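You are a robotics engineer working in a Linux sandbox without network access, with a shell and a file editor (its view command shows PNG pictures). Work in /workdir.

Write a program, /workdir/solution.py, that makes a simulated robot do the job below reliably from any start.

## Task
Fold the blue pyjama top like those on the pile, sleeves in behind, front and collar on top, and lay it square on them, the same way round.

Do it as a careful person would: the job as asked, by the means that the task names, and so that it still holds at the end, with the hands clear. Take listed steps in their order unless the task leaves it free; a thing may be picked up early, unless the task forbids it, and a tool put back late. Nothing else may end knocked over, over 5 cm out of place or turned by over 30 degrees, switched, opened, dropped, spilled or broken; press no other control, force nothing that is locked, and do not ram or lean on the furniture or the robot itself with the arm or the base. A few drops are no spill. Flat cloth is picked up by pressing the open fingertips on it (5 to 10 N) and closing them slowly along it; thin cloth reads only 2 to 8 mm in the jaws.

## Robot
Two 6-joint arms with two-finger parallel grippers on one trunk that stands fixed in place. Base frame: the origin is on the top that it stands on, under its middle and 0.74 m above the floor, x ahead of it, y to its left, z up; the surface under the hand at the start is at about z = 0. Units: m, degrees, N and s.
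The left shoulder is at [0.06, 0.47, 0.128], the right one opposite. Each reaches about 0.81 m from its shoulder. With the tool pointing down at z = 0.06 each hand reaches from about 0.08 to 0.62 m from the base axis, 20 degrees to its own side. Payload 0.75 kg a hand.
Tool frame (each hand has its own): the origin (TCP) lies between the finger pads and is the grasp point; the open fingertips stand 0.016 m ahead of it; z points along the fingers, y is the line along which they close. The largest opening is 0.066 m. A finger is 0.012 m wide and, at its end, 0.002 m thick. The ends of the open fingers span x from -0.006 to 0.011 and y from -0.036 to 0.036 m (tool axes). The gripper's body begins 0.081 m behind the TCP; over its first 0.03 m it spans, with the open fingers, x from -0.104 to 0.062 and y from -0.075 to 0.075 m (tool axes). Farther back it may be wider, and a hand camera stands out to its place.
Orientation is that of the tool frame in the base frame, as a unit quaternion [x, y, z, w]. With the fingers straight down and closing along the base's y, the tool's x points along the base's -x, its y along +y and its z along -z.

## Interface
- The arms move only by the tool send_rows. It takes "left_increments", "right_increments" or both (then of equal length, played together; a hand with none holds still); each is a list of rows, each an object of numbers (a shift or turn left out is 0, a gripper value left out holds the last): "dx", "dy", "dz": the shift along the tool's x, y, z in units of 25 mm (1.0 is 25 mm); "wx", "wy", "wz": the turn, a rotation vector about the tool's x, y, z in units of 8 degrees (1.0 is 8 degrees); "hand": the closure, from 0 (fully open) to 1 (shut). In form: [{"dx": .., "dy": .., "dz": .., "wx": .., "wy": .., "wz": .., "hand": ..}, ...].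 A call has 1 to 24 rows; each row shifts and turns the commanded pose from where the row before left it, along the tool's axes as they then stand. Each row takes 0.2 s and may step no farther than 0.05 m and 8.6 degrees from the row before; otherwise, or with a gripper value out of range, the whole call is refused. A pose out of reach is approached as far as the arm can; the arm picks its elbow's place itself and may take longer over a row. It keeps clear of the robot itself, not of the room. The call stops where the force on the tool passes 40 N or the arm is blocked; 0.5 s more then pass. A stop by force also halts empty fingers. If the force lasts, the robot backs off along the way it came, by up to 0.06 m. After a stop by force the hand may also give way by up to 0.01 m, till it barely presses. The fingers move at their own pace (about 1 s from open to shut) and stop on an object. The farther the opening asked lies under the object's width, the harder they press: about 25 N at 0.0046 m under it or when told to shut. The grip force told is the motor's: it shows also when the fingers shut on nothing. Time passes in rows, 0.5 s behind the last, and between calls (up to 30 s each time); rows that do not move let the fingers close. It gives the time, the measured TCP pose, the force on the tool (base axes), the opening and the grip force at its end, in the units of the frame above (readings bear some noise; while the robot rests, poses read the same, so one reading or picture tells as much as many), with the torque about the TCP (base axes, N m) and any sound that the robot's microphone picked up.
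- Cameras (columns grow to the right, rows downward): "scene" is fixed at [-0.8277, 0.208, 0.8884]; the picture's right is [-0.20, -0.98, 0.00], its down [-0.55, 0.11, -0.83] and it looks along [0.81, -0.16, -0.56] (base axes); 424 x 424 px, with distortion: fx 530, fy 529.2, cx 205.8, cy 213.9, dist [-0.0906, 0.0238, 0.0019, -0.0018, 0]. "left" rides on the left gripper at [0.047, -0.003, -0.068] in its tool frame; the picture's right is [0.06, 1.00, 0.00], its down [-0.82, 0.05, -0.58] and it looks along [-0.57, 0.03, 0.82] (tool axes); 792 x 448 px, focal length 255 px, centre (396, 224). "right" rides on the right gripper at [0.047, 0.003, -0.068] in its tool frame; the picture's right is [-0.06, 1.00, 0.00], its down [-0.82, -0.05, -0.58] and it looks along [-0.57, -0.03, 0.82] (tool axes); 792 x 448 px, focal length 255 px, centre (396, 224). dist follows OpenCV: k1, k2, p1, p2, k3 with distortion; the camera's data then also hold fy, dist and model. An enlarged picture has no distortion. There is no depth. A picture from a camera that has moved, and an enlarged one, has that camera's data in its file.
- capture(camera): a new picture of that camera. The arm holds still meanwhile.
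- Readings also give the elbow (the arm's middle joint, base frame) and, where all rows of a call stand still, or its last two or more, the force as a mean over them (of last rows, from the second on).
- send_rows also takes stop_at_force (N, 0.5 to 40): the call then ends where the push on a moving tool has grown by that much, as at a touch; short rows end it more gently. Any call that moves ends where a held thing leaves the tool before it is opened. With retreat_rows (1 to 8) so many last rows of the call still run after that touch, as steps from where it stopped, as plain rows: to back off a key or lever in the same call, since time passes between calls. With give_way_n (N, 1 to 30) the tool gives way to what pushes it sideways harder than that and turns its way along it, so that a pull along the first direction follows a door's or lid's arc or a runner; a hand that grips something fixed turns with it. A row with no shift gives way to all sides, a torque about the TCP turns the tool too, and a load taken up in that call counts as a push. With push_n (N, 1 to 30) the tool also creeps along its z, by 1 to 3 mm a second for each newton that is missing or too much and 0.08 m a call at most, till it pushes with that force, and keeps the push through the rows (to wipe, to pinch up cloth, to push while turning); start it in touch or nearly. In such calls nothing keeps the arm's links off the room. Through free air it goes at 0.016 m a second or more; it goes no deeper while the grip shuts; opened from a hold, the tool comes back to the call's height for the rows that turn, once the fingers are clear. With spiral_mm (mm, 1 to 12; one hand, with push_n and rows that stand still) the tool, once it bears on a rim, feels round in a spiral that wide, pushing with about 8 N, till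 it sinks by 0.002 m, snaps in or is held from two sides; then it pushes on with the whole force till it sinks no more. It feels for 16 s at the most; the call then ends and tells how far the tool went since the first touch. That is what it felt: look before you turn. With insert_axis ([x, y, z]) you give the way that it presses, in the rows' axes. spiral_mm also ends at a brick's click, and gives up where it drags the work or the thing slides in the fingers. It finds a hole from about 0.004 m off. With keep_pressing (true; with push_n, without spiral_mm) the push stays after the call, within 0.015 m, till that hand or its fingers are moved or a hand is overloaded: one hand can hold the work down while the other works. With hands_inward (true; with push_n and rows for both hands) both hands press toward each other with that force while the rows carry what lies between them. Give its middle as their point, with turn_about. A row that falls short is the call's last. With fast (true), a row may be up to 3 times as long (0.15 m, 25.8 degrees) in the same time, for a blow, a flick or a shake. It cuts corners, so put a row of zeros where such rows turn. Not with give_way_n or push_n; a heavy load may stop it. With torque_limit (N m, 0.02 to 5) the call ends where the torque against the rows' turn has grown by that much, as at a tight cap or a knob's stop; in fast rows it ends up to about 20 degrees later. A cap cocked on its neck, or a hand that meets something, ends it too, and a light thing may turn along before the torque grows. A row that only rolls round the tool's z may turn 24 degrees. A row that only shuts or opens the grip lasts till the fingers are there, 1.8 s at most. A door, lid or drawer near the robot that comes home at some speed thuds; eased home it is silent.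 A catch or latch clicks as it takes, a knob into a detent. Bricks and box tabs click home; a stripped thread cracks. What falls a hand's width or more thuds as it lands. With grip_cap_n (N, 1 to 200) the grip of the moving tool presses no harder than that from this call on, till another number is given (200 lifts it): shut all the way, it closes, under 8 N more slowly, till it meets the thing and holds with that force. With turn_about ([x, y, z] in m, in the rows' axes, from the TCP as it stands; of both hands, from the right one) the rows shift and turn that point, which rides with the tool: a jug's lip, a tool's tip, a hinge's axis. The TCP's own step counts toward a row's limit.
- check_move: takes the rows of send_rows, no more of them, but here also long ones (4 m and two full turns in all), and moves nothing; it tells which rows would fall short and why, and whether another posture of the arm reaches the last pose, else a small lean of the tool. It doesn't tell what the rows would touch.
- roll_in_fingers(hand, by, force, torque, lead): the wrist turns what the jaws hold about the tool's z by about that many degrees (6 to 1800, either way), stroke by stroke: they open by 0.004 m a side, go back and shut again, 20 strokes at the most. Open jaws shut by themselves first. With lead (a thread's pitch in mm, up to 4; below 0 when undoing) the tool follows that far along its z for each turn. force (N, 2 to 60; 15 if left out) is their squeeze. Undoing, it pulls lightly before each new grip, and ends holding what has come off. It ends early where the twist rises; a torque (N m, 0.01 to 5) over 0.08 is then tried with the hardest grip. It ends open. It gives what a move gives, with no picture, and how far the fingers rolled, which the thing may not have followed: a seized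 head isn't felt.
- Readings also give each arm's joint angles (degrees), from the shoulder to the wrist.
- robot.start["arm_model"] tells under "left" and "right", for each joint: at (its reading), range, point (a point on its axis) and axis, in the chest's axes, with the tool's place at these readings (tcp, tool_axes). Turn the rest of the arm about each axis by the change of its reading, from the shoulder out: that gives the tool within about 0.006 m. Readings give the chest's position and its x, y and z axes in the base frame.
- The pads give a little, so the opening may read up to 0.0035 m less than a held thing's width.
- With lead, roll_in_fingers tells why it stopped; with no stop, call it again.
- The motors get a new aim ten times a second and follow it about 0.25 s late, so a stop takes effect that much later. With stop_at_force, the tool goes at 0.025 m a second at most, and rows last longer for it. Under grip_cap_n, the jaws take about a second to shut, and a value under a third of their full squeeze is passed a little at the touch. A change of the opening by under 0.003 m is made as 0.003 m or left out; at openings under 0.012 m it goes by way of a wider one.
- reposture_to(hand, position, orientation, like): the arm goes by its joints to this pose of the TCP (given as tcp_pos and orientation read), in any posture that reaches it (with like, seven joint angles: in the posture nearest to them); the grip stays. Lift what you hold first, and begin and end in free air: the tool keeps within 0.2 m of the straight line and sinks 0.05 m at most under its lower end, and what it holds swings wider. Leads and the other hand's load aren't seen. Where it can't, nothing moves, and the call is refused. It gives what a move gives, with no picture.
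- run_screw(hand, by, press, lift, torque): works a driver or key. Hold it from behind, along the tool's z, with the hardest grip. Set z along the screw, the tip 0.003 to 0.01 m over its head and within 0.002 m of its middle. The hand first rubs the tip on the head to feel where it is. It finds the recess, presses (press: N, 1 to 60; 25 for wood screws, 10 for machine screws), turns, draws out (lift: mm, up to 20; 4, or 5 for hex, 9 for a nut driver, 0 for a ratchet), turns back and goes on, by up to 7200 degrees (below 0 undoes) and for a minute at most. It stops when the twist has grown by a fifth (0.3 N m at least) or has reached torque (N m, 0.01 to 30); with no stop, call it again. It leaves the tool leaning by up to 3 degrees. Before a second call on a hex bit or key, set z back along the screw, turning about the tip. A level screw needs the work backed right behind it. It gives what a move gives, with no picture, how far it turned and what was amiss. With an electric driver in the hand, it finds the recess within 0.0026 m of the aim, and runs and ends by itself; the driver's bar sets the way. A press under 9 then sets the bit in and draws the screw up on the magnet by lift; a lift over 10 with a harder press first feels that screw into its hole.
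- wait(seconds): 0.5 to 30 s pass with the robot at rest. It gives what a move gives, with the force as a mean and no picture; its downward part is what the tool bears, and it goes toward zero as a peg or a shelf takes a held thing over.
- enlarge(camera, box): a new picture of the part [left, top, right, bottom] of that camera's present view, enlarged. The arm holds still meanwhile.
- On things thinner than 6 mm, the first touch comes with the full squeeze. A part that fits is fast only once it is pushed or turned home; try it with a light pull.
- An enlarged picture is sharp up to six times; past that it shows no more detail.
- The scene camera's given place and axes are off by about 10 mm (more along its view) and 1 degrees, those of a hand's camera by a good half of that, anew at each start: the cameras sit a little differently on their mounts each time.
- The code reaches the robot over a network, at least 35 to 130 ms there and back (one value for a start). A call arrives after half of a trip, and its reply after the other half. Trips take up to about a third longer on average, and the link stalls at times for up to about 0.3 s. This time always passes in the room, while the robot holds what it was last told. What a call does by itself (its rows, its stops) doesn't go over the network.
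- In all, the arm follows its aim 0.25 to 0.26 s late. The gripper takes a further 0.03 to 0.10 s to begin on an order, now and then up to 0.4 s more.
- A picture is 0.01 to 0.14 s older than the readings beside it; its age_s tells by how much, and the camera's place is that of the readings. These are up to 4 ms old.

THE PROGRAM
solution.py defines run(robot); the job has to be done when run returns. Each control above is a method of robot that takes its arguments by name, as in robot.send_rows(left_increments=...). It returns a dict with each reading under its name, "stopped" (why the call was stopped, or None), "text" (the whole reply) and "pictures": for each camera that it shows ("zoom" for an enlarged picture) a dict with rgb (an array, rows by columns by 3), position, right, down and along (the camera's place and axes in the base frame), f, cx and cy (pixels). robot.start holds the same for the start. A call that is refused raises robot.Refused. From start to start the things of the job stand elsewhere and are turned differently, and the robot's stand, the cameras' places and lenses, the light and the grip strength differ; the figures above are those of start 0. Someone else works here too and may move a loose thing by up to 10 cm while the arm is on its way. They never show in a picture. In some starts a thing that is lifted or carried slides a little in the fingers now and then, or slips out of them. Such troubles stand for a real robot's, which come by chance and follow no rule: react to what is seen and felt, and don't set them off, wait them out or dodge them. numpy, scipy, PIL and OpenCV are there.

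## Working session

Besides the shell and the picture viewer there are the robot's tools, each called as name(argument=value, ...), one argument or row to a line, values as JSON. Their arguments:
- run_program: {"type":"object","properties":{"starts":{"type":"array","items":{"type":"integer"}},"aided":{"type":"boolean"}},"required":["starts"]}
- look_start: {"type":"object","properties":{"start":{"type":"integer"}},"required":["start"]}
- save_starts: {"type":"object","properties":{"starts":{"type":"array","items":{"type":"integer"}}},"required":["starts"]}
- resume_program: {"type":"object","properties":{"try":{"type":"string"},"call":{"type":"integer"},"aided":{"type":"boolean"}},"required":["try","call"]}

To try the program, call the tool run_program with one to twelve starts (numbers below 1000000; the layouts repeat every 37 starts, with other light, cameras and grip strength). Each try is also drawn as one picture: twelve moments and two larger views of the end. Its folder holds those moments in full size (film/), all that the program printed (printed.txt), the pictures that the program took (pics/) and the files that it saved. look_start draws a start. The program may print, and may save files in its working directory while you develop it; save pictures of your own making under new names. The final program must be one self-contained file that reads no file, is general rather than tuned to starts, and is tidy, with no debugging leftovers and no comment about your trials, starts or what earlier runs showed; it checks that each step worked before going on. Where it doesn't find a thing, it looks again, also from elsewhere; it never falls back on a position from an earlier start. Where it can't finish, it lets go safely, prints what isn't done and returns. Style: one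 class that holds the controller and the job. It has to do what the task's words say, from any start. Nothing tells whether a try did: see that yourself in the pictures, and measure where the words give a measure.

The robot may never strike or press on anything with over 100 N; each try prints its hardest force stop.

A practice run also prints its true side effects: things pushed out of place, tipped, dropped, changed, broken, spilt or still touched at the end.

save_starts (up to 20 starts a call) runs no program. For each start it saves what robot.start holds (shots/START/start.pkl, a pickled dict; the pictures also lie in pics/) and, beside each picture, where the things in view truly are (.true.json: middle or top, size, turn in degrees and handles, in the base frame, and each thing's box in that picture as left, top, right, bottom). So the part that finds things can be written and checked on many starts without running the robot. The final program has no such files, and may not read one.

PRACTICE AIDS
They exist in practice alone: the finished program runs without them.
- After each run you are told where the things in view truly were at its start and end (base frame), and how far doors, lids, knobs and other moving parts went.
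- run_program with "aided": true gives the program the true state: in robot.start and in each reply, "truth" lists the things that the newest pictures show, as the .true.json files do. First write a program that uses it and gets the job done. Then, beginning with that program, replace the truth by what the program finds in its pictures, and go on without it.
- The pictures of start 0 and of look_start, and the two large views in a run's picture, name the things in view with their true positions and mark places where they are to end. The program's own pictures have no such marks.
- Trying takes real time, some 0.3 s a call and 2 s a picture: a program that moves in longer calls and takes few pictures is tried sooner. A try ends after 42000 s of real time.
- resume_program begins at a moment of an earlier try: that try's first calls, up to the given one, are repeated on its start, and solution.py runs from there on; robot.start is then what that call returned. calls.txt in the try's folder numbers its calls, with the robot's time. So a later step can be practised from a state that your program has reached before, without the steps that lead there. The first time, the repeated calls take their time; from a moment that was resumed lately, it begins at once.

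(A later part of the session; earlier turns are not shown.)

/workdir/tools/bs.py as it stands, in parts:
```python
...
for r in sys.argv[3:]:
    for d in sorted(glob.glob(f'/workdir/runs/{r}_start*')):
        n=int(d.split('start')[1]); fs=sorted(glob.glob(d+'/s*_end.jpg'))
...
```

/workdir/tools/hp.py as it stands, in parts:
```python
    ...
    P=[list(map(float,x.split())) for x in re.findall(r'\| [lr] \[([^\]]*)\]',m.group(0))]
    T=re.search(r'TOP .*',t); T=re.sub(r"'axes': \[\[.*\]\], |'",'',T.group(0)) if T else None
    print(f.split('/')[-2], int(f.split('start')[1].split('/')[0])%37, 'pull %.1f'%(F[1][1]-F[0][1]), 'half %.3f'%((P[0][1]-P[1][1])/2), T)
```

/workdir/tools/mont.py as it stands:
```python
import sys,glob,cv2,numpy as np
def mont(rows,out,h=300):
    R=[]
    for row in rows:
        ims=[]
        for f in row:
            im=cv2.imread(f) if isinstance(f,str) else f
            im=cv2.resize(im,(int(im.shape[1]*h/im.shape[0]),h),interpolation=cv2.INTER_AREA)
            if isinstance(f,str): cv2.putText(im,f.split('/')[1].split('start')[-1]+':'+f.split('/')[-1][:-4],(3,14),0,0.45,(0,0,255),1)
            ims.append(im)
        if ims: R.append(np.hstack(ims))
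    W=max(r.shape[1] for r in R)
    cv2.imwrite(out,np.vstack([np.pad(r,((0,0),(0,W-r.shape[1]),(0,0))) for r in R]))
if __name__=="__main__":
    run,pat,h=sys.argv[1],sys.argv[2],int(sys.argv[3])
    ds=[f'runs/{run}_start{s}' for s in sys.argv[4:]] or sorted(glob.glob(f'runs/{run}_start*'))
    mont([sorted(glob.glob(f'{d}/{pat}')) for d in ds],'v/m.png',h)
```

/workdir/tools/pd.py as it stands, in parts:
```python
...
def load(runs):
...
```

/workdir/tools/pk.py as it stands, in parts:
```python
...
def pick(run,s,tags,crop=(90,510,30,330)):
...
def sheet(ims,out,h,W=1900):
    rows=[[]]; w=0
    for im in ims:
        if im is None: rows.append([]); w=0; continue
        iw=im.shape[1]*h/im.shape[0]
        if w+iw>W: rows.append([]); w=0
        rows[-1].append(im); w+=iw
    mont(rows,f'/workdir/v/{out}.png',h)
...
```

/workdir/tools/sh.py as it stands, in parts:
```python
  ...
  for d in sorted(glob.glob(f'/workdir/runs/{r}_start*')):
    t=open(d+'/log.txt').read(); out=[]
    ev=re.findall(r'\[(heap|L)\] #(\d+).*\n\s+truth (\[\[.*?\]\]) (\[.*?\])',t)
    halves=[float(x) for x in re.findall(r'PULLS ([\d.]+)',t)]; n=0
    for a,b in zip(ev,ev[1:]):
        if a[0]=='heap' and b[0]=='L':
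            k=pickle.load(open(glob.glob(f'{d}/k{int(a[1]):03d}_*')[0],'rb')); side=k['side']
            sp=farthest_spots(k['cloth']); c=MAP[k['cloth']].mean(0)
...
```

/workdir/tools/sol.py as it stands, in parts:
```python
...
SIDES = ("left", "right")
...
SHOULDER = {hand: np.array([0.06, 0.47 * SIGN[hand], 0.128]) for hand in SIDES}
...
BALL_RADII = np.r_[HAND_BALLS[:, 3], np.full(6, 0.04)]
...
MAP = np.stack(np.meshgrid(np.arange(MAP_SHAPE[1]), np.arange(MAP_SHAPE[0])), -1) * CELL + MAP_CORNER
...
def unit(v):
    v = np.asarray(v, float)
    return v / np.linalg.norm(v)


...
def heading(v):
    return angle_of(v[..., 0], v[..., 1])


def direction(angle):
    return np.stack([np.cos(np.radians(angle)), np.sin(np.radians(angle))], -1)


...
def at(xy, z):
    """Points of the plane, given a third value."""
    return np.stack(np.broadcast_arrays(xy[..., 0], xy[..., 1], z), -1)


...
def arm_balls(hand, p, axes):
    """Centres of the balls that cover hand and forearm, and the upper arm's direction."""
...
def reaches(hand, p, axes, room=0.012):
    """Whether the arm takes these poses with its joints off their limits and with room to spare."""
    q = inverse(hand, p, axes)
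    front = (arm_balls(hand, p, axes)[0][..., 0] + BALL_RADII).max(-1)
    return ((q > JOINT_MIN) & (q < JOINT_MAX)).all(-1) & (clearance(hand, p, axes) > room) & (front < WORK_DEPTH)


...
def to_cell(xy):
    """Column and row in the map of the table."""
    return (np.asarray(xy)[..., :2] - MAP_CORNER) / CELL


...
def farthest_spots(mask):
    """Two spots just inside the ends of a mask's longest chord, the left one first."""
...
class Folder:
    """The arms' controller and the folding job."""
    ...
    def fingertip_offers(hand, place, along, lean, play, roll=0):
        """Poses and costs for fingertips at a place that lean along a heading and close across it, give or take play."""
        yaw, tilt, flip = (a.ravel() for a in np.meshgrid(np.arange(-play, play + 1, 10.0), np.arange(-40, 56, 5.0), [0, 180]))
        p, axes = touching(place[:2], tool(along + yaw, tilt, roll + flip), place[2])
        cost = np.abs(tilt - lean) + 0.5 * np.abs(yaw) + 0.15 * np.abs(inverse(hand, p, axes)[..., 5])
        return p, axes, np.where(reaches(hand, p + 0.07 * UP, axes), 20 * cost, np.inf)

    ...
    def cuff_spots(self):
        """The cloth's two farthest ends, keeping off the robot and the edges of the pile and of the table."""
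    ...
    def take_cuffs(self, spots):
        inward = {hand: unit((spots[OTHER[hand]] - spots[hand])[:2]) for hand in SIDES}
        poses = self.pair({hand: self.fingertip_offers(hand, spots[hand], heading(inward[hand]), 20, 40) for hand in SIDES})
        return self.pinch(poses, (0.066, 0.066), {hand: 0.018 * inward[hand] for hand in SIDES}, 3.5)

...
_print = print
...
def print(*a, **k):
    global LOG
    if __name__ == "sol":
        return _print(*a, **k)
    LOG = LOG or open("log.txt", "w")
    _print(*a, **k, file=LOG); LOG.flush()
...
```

View /workdir/v/a.png

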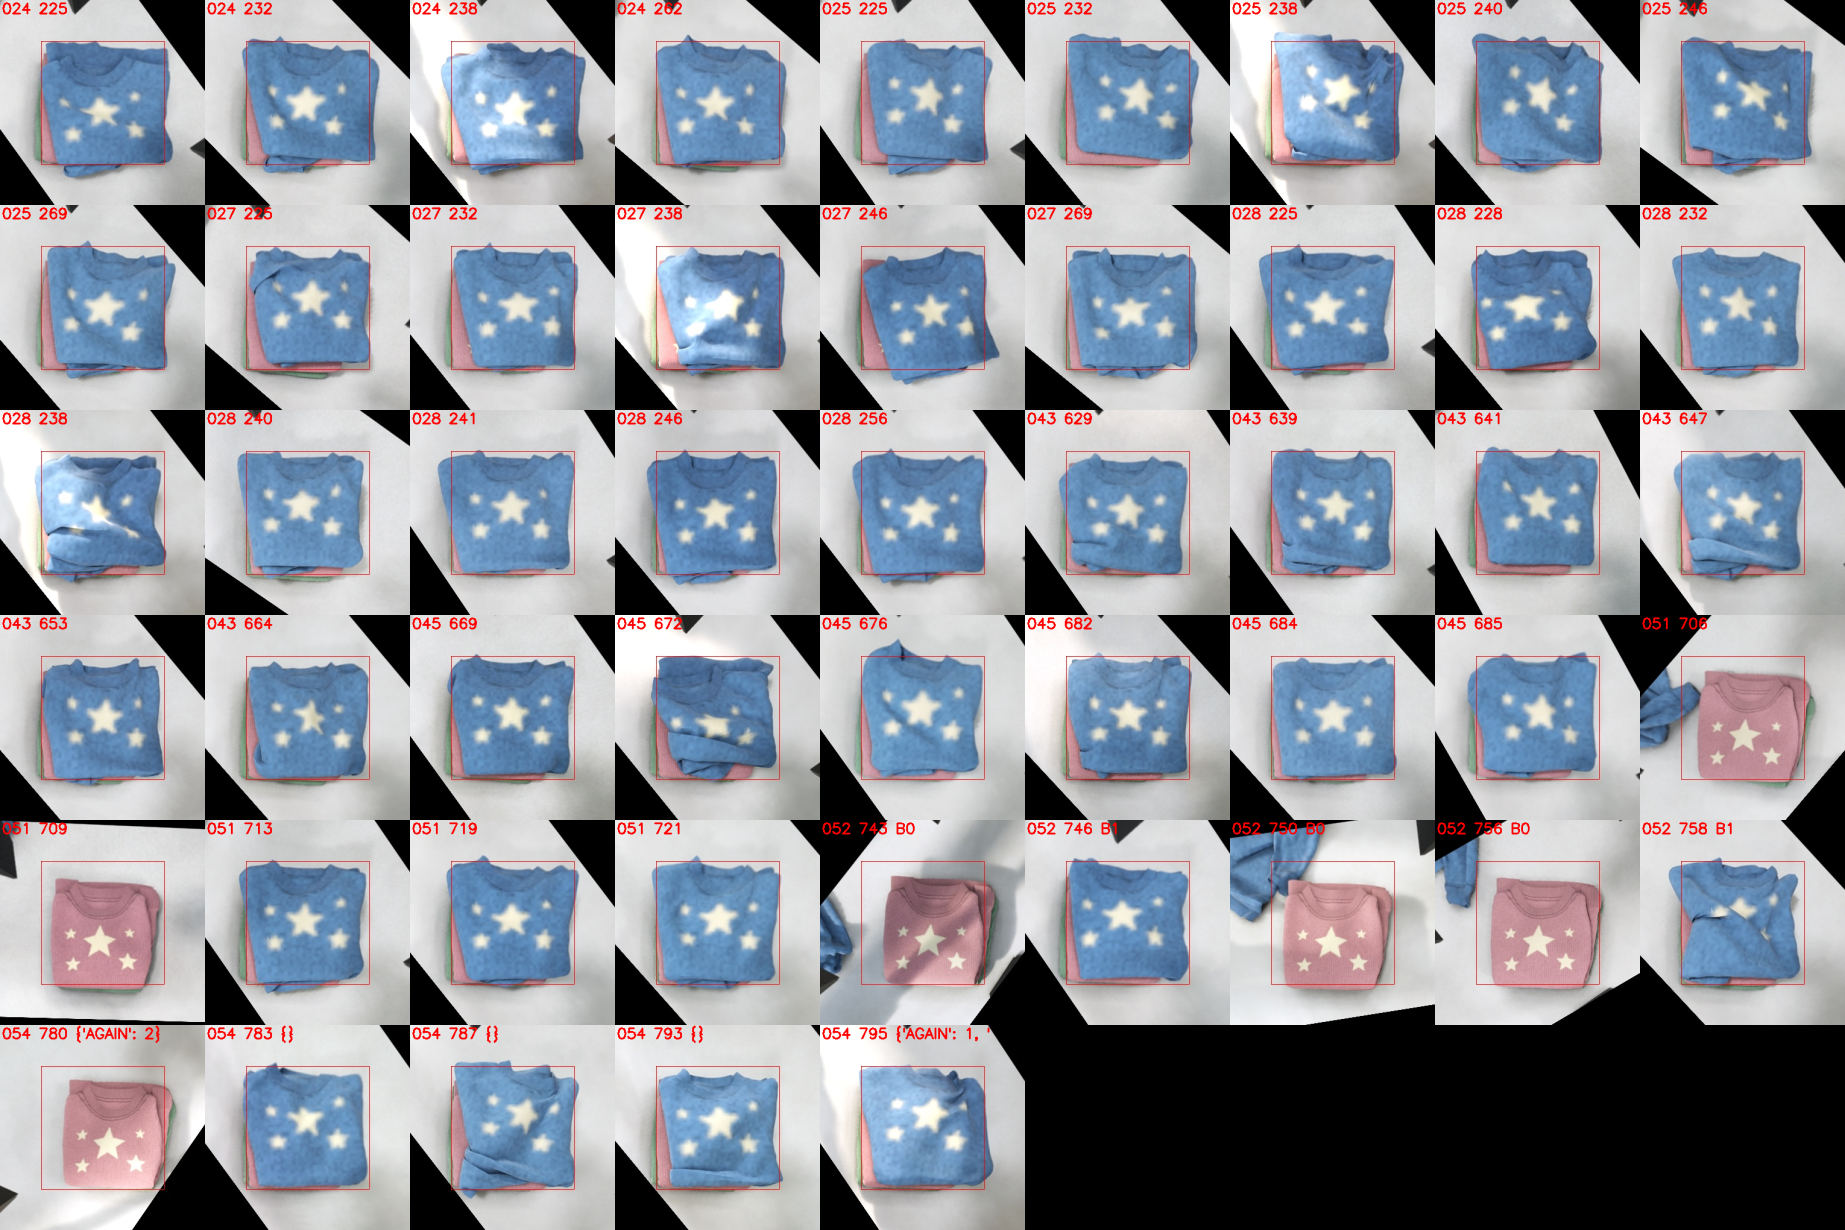

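```bash
cd /workdir && cat > /tmp/v.py <<'E'
import sys; sys.path.insert(0,'/workdir/tools')
from pk import *
ims=[]
for r,s in (('054',783),('054',793),('051',713),('051',719),('051',721),('045',684),('045',685),('045',669),('054',804),('054',799),('054',788),('054',781)):
    ims+=pick(r,s,['z1','z2'])
sheet(ims,'a',315)
E
python3 /tmp/v.py
```

```text
(no output)
```

View /workdir/v/a.png

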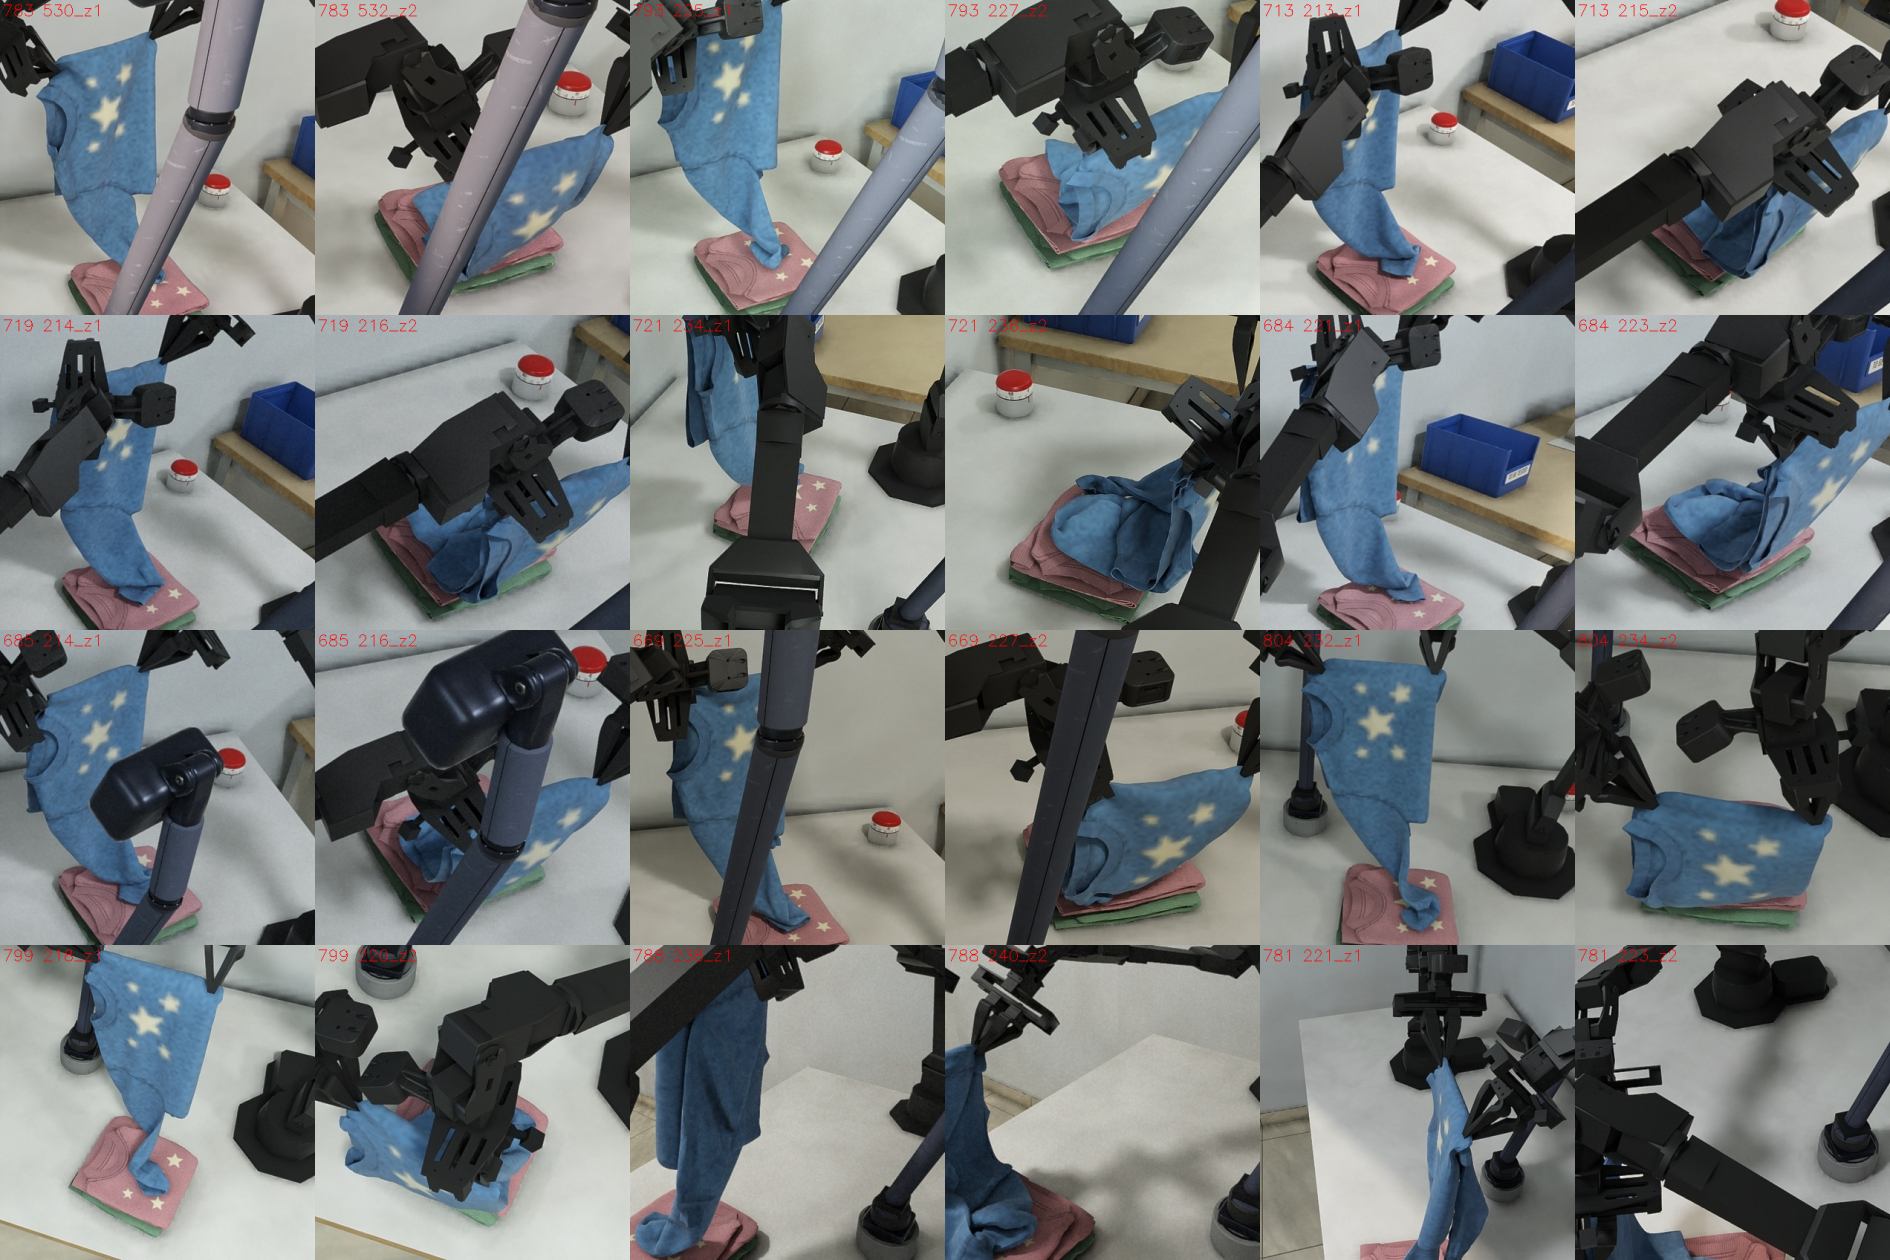

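```bash
cd /workdir && cat > tools/hs.py <<'E'
"""heap grabs in the heap's own frame"""
import re,glob,sys,pickle; sys.path.insert(0,'/workdir/tools')
import sol; from sol import *
from pk import sheet
rows=[]; ims=[]
for r in sys.argv[1:]:
  for d in sorted(glob.glob(f'/workdir/runs/{r}_start*')):
    t=open(d+'/log.txt').read(); n=int(d.split('start')[1])
    ev=re.findall(r'\[(heap|L)\] #(\d+).*\n\s+truth (\[\[.*?\]\]) (\[.*?\])',t)
    a=[a for a,b in zip(ev,ev[1:]) if a[0]=='heap' and b[0]=='L'][0]
    k=pickle.load(open(glob.glob(f'{d}/k{int(a[1]):03d}_*')[0],'rb')); f=Folder.__new__(Folder); f.__dict__.update(k); f.mosaic=k['mosaic'].astype('f4')/180
    c=np.array(eval(a[2]))[:2,:2]; u=unit(c[1]-c[0]); R=np.c_[u,[-u[1],u[0]]]
    sp=f.cuff_spots(); f.pinch=lambda poses,*a: poses; P=f.take_cuffs(sp); hs=SIDES[::-f.side]
    T=re.search(r'TOP .*',t).group(0); T=re.findall(r'-?[\d.]+',re.sub(r"'axes': \[\[.*\]\], |'",'',T))[1:]
    cen=(MAP[f.cloth].mean(0)-c[0])@R
    s=' | '.join(f"{((sp[h][:2]-c[0])@R*1000).round().astype(int)} jaw {(heading(P[h][1][:2,1]@R))%180-90:3.0f} lean {np.degrees(np.arcsin(P[h][1][:2,2]@u))*g:3.0f}" for h,g in zip(hs,(1,-1)))
    rows.append((n%37,f"{n%37:2d} {r}_{n} {s} cen {(cen*1000).round()} area {f.cloth.sum()*4e-2:.0f} {' '.join(T)}"))
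    g=np.stack(np.meshgrid(np.arange(-50,260),np.arange(-130,130)),-1)*0.001@R.T+c[0]; px=to_cell(g).astype('f4')
    im=np.ascontiguousarray((cv2.remap(f.mosaic,px,None,1)*220).clip(0,255).astype('u1')[...,::-1]); m=cv2.remap(f.cloth.astype('u1'),px,None,0)
    cv2.drawContours(im,cv2.findContours(m,0,1)[0],-1,(0,140,255),1)
    for h in hs:
        q=[tuple((((sp[h][:2]+e*0.033*P[h][1][:2,1]-c[0])@R)*1000+[50,130]).astype(int).tolist()) for e in (1,-1)]; cv2.line(im,*q,(0,0,255),2)
    cv2.putText(im,f"{n%37} {r}_{n} {' '.join(T[:2])}",(3,18),0,0.6,(0,0,255),2); ims.append((n%37,im))
for _,l in sorted(rows): sol._print(l)
sheet([im for l,im in sorted(ims,key=lambda a:a[0]) if l in (2,3,6,18,33)],'a',190)
E
python3 tools/hs.py 045 051 052 054 | grep -v "052_7[^4]\|052_74[^6]"
```

```text
 1 045_667 [-13 -56] jaw  15 lean  19 | [200   1] jaw  15 lean  19 cen [ 93. -33.] area 254 -0.168 0.232 0.061
 1 051_704 [-13 -55] jaw  15 lean  19 | [199   3] jaw  15 lean  19 cen [ 93. -31.] area 254 -0.169 0.23 0.063
 2 045_668 [-22 -56] jaw  15 lean  19 | [191   1] jaw  -5 lean  20 cen [ 84. -31.] area 246 -0.167 0.232 0.063
 2 051_705 [-21 -57] jaw  15 lean  19 | [193  -1] jaw  -5 lean  20 cen [ 85. -33.] area 249 -0.186 0.21 0.059
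 2 054_779 [-20 -56] jaw  14 lean  19 | [192  -2] jaw  -6 lean  20 cen [ 85. -33.] area 245 -0.175 0.232 0.061
 3 045_669 [-15 -59] jaw   6 lean  15 | [200   3] jaw -14 lean  24 cen [ 89. -28.] area 247 0.176 0.232 0.058
 3 051_706 [-17 -62] jaw   7 lean  15 | [197   3] jaw -13 lean  24 cen [ 87. -30.] area 245 0.171 0.234 0.06
 3 054_780 [-17 -60] jaw   6 lean  15 | [197   3] jaw -14 lean  24 cen [ 87. -28.] area 246 
 4 045_670 [-11 -53] jaw  16 lean  19 | [197   5] jaw  16 lean  19 cen [ 93. -28.] area 239 -0.176 0.228 0.063
 4 051_707 [-14 -53] jaw  15 lean  19 | [198   4] jaw  15 lean  19 cen [ 92. -30.] area 253 -0.166 0.232 0.059
 4 054_781 [-13 -53] jaw  15 lean  19 | [199   5] jaw  15 lean  19 cen [ 93. -29.] area 249 -0.172 0.23 0.061
 5 045_671 [ -1 -72] jaw   7 lean  10 | [200 -10] jaw  17 lean  19 cen [ 96. -42.] area 257 -0.173 0.232 0.065
 5 051_708 [  0 -70] jaw   7 lean  10 | [200  -8] jaw  17 lean  19 cen [ 96. -41.] area 259 -0.171 0.232 0.062
 6 045_672 [ 15 -86] jaw  27 lean   9 | [198   6] jaw -13 lean  19 cen [ 88. -30.] area 252 0.262 0.226 0.055
 6 051_709 [ 16 -86] jaw  27 lean   9 | [197   7] jaw -13 lean  19 cen [ 88. -31.] area 260 
 6 052_746 [ 15 -87] jaw  27 lean   9 | [198   6] jaw -13 lean  19 cen [ 88. -31.] area 252 0.235 0.23 0.053
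 6 054_783 [ 15 -88] jaw  27 lean   9 | [198   4] jaw -13 lean  19 cen [ 88. -33.] area 257 0.203 0.238 0.065
 9 045_675 [-10 -61] jaw  17 lean  19 | [198   2] jaw  17 lean  19 cen [ 93. -34.] area 248 -0.17 0.232 0.062
 9 051_712 [ -9 -59] jaw  17 lean  19 | [200   4] jaw  17 lean  19 cen [ 95. -32.] area 246 -0.172 0.232 0.063
 9 054_786 [ -8 -62] jaw  17 lean  19 | [200   2] jaw  17 lean  19 cen [ 96. -34.] area 243 -0.17 0.232 0.06
10 045_676 [-16 -57] jaw  14 lean  19 | [199  -3] jaw  14 lean  19 cen [ 91. -34.] area 261 0.165 0.236 0.061
10 051_713 [-14 -58] jaw  15 lean  19 | [199   0] jaw  15 lean  19 cen [ 90. -32.] area 260 0.169 0.236 0.06
10 054_787 [-14 -57] jaw  16 lean  19 | [195   5] jaw  16 lean  19 cen [ 91. -33.] area 251 0.17 0.232 0.062
11 054_788 [-16 -54] jaw  15 lean  19 | [196   2] jaw  15 lean  19 cen [ 87. -28.] area 265 -0.169 0.234 0.062
15 051_718 [-12 -57] jaw  15 lean  19 | [201  -1] jaw  15 lean  19 cen [ 94. -35.] area 262 -0.165 0.234 0.062
16 045_682 [-10 -54] jaw  16 lean  19 | [199   5] jaw  16 lean  19 cen [ 93. -29.] area 251 0.167 0.234 0.061
16 051_719 [-11 -53] jaw  17 lean  19 | [198   9] jaw  17 lean  19 cen [ 93. -29.] area 256 0.16 0.232 0.061
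16 054_793 [-12 -57] jaw  16 lean  19 | [197   4] jaw  16 lean  19 cen [ 93. -33.] area 253 0.167 0.234 0.06
18 045_684 [-14 -62] jaw  17 lean   5 | [195   1] jaw  17 lean  19 cen [ 90. -35.] area 256 0.175 0.232 0.059
18 051_721 [-16 -60] jaw  16 lean   0 | [194   1] jaw  16 lean  19 cen [ 88. -34.] area 252 0.18 0.232 0.061
18 054_795 [-17 -58] jaw  16 lean   0 | [194   0] jaw  16 lean  19 cen [ 87. -33.] area 253 0.177 0.23 0.064
19 045_685 [-18 -58] jaw  15 lean  10 | [193  -2] jaw  15 lean  19 cen [ 86. -34.] area 258 0.162 0.23 0.06
22 054_799 [-14 -56] jaw  14 lean  19 | [195  -4] jaw  14 lean  19 cen [ 90. -35.] area 250 -0.167 0.234 0.062
27 054_804 [-13 -53] jaw  13 lean  19 | [200  -2] jaw  13 lean  19 cen [ 93. -32.] area 254 -0.164 0.234 0.063
33 045_699 [-14 -47] jaw  15 lean  19 | [198   9] jaw -25 lean  18 cen [ 92. -22.] area 252 -0.155 0.22 0.065
33 051_736 [-13 -48] jaw  15 lean  19 | [197   7] jaw  25 lean   0 cen [ 91. -24.] area 248 -0.163 0.232 0.062
33 054_810 [-10 -48] jaw  15 lean  19 | [197   9] jaw -25 lean  18 cen [ 93. -23.] area 241 -0.156 0.21 0.056
```

View /workdir/v/a.png

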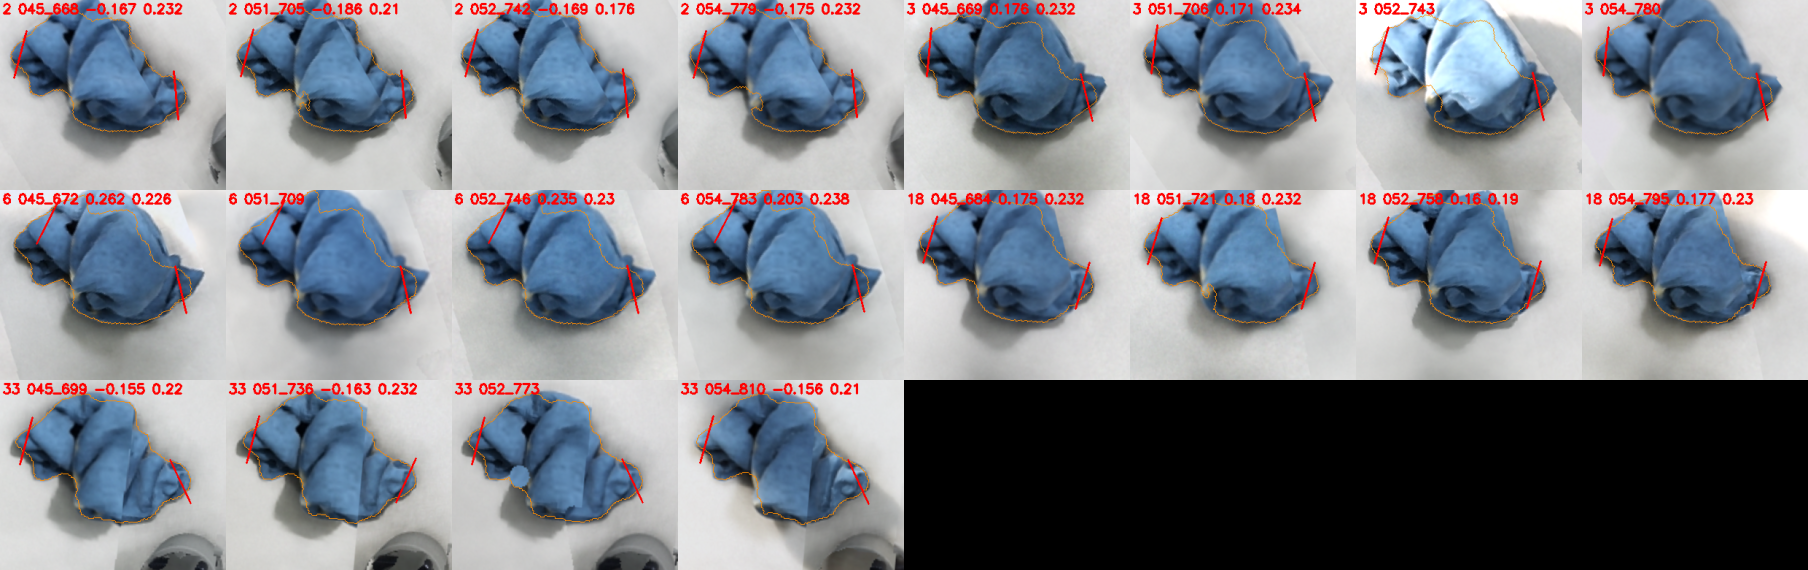

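```bash
cd /workdir && cat > /tmp/r.py <<'E'
import sys,pickle,glob; sys.path.insert(0,'/workdir/tools')
import sol; from sol import *
for a in (-100,-80,-65,-50,-30,0,30):
    out=[]
    for along in (-90,-60,-30):
        for r in np.arange(0.13,0.2,0.005):
            sp=at(SHOULDER['left'][:2]+r*direction(a),0.0)
            p,ax,c=Folder.fingertip_offers('left',sp,along,20,40); low=(arm_balls('left',p,ax)[0][...,2]-BALL_RADII).min(-1)
            ok=reaches('left',p,ax)&np.isfinite(c)&(low>p[:,2]-0.03)
            if ok.any(): out.append((along,round(r,3),int(ok.sum()))); break
    print(a,out)
for d,n in (('054_start783',154),('054_start780',161)):
    k=pickle.load(open(glob.glob(f'/workdir/runs/{d}/k{n}_*')[0],'rb')); s=farthest_spots(k['cloth']); print(s,np.linalg.norm(s[0]-SHOULDER['left'][:2]), heading(s[0]-SHOULDER['left'][:2]),heading(s[1]-s[0]))
    p,ax,c=Folder.fingertip_offers('left',at(s[0],0.),heading(s[1]-s[0]),20,40); ok=reaches('left',p,ax)&np.isfinite(c); print(ok.sum(), np.sort(c[ok])[:3], ax[ok][np.argsort(c[ok])[:1]])
E
python3 /tmp/r.py
```

```text
-100 [(-90, np.float64(0.13), 6), (-60, np.float64(0.13), 5), (-30, np.float64(0.145), 1)]
-80 [(-90, np.float64(0.13), 6), (-60, np.float64(0.13), 6), (-30, np.float64(0.13), 1)]
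-65 [(-90, np.float64(0.13), 6), (-60, np.float64(0.13), 6), (-30, np.float64(0.13), 6)]
-50 [(-90, np.float64(0.13), 5), (-60, np.float64(0.13), 6), (-30, np.float64(0.13), 6)]
-30 [(-90, np.float64(0.14), 3), (-60, np.float64(0.13), 6), (-30, np.float64(0.13), 6)]
0 [(-90, np.float64(0.155), 3), (-60, np.float64(0.14), 3), (-30, np.float64(0.13), 6)]
30 [(-90, np.float64(0.135), 2), (-60, np.float64(0.155), 3), (-30, np.float64(0.14), 3)]
[array([0.124, 0.322]), array([0.255, 0.14 ])] 0.16106442917483013 -66.45902864957024 -54.428296033476336
55 [818.563 839.243 903.132] [[[-0.547  0.813 -0.199]
  [ 0.764  0.582  0.278]
  [ 0.342  0.    -0.94 ]]]
[array([0.09 , 0.276]), array([0.266, 0.14 ])] 0.19675121262897105 -81.30466990892116 -37.592123104674144
119 [381.071 386.47  447.829] [[[-0.651  0.738  0.175]
  [ 0.713  0.674 -0.191]
  [-0.259  0.    -0.966]]]
```

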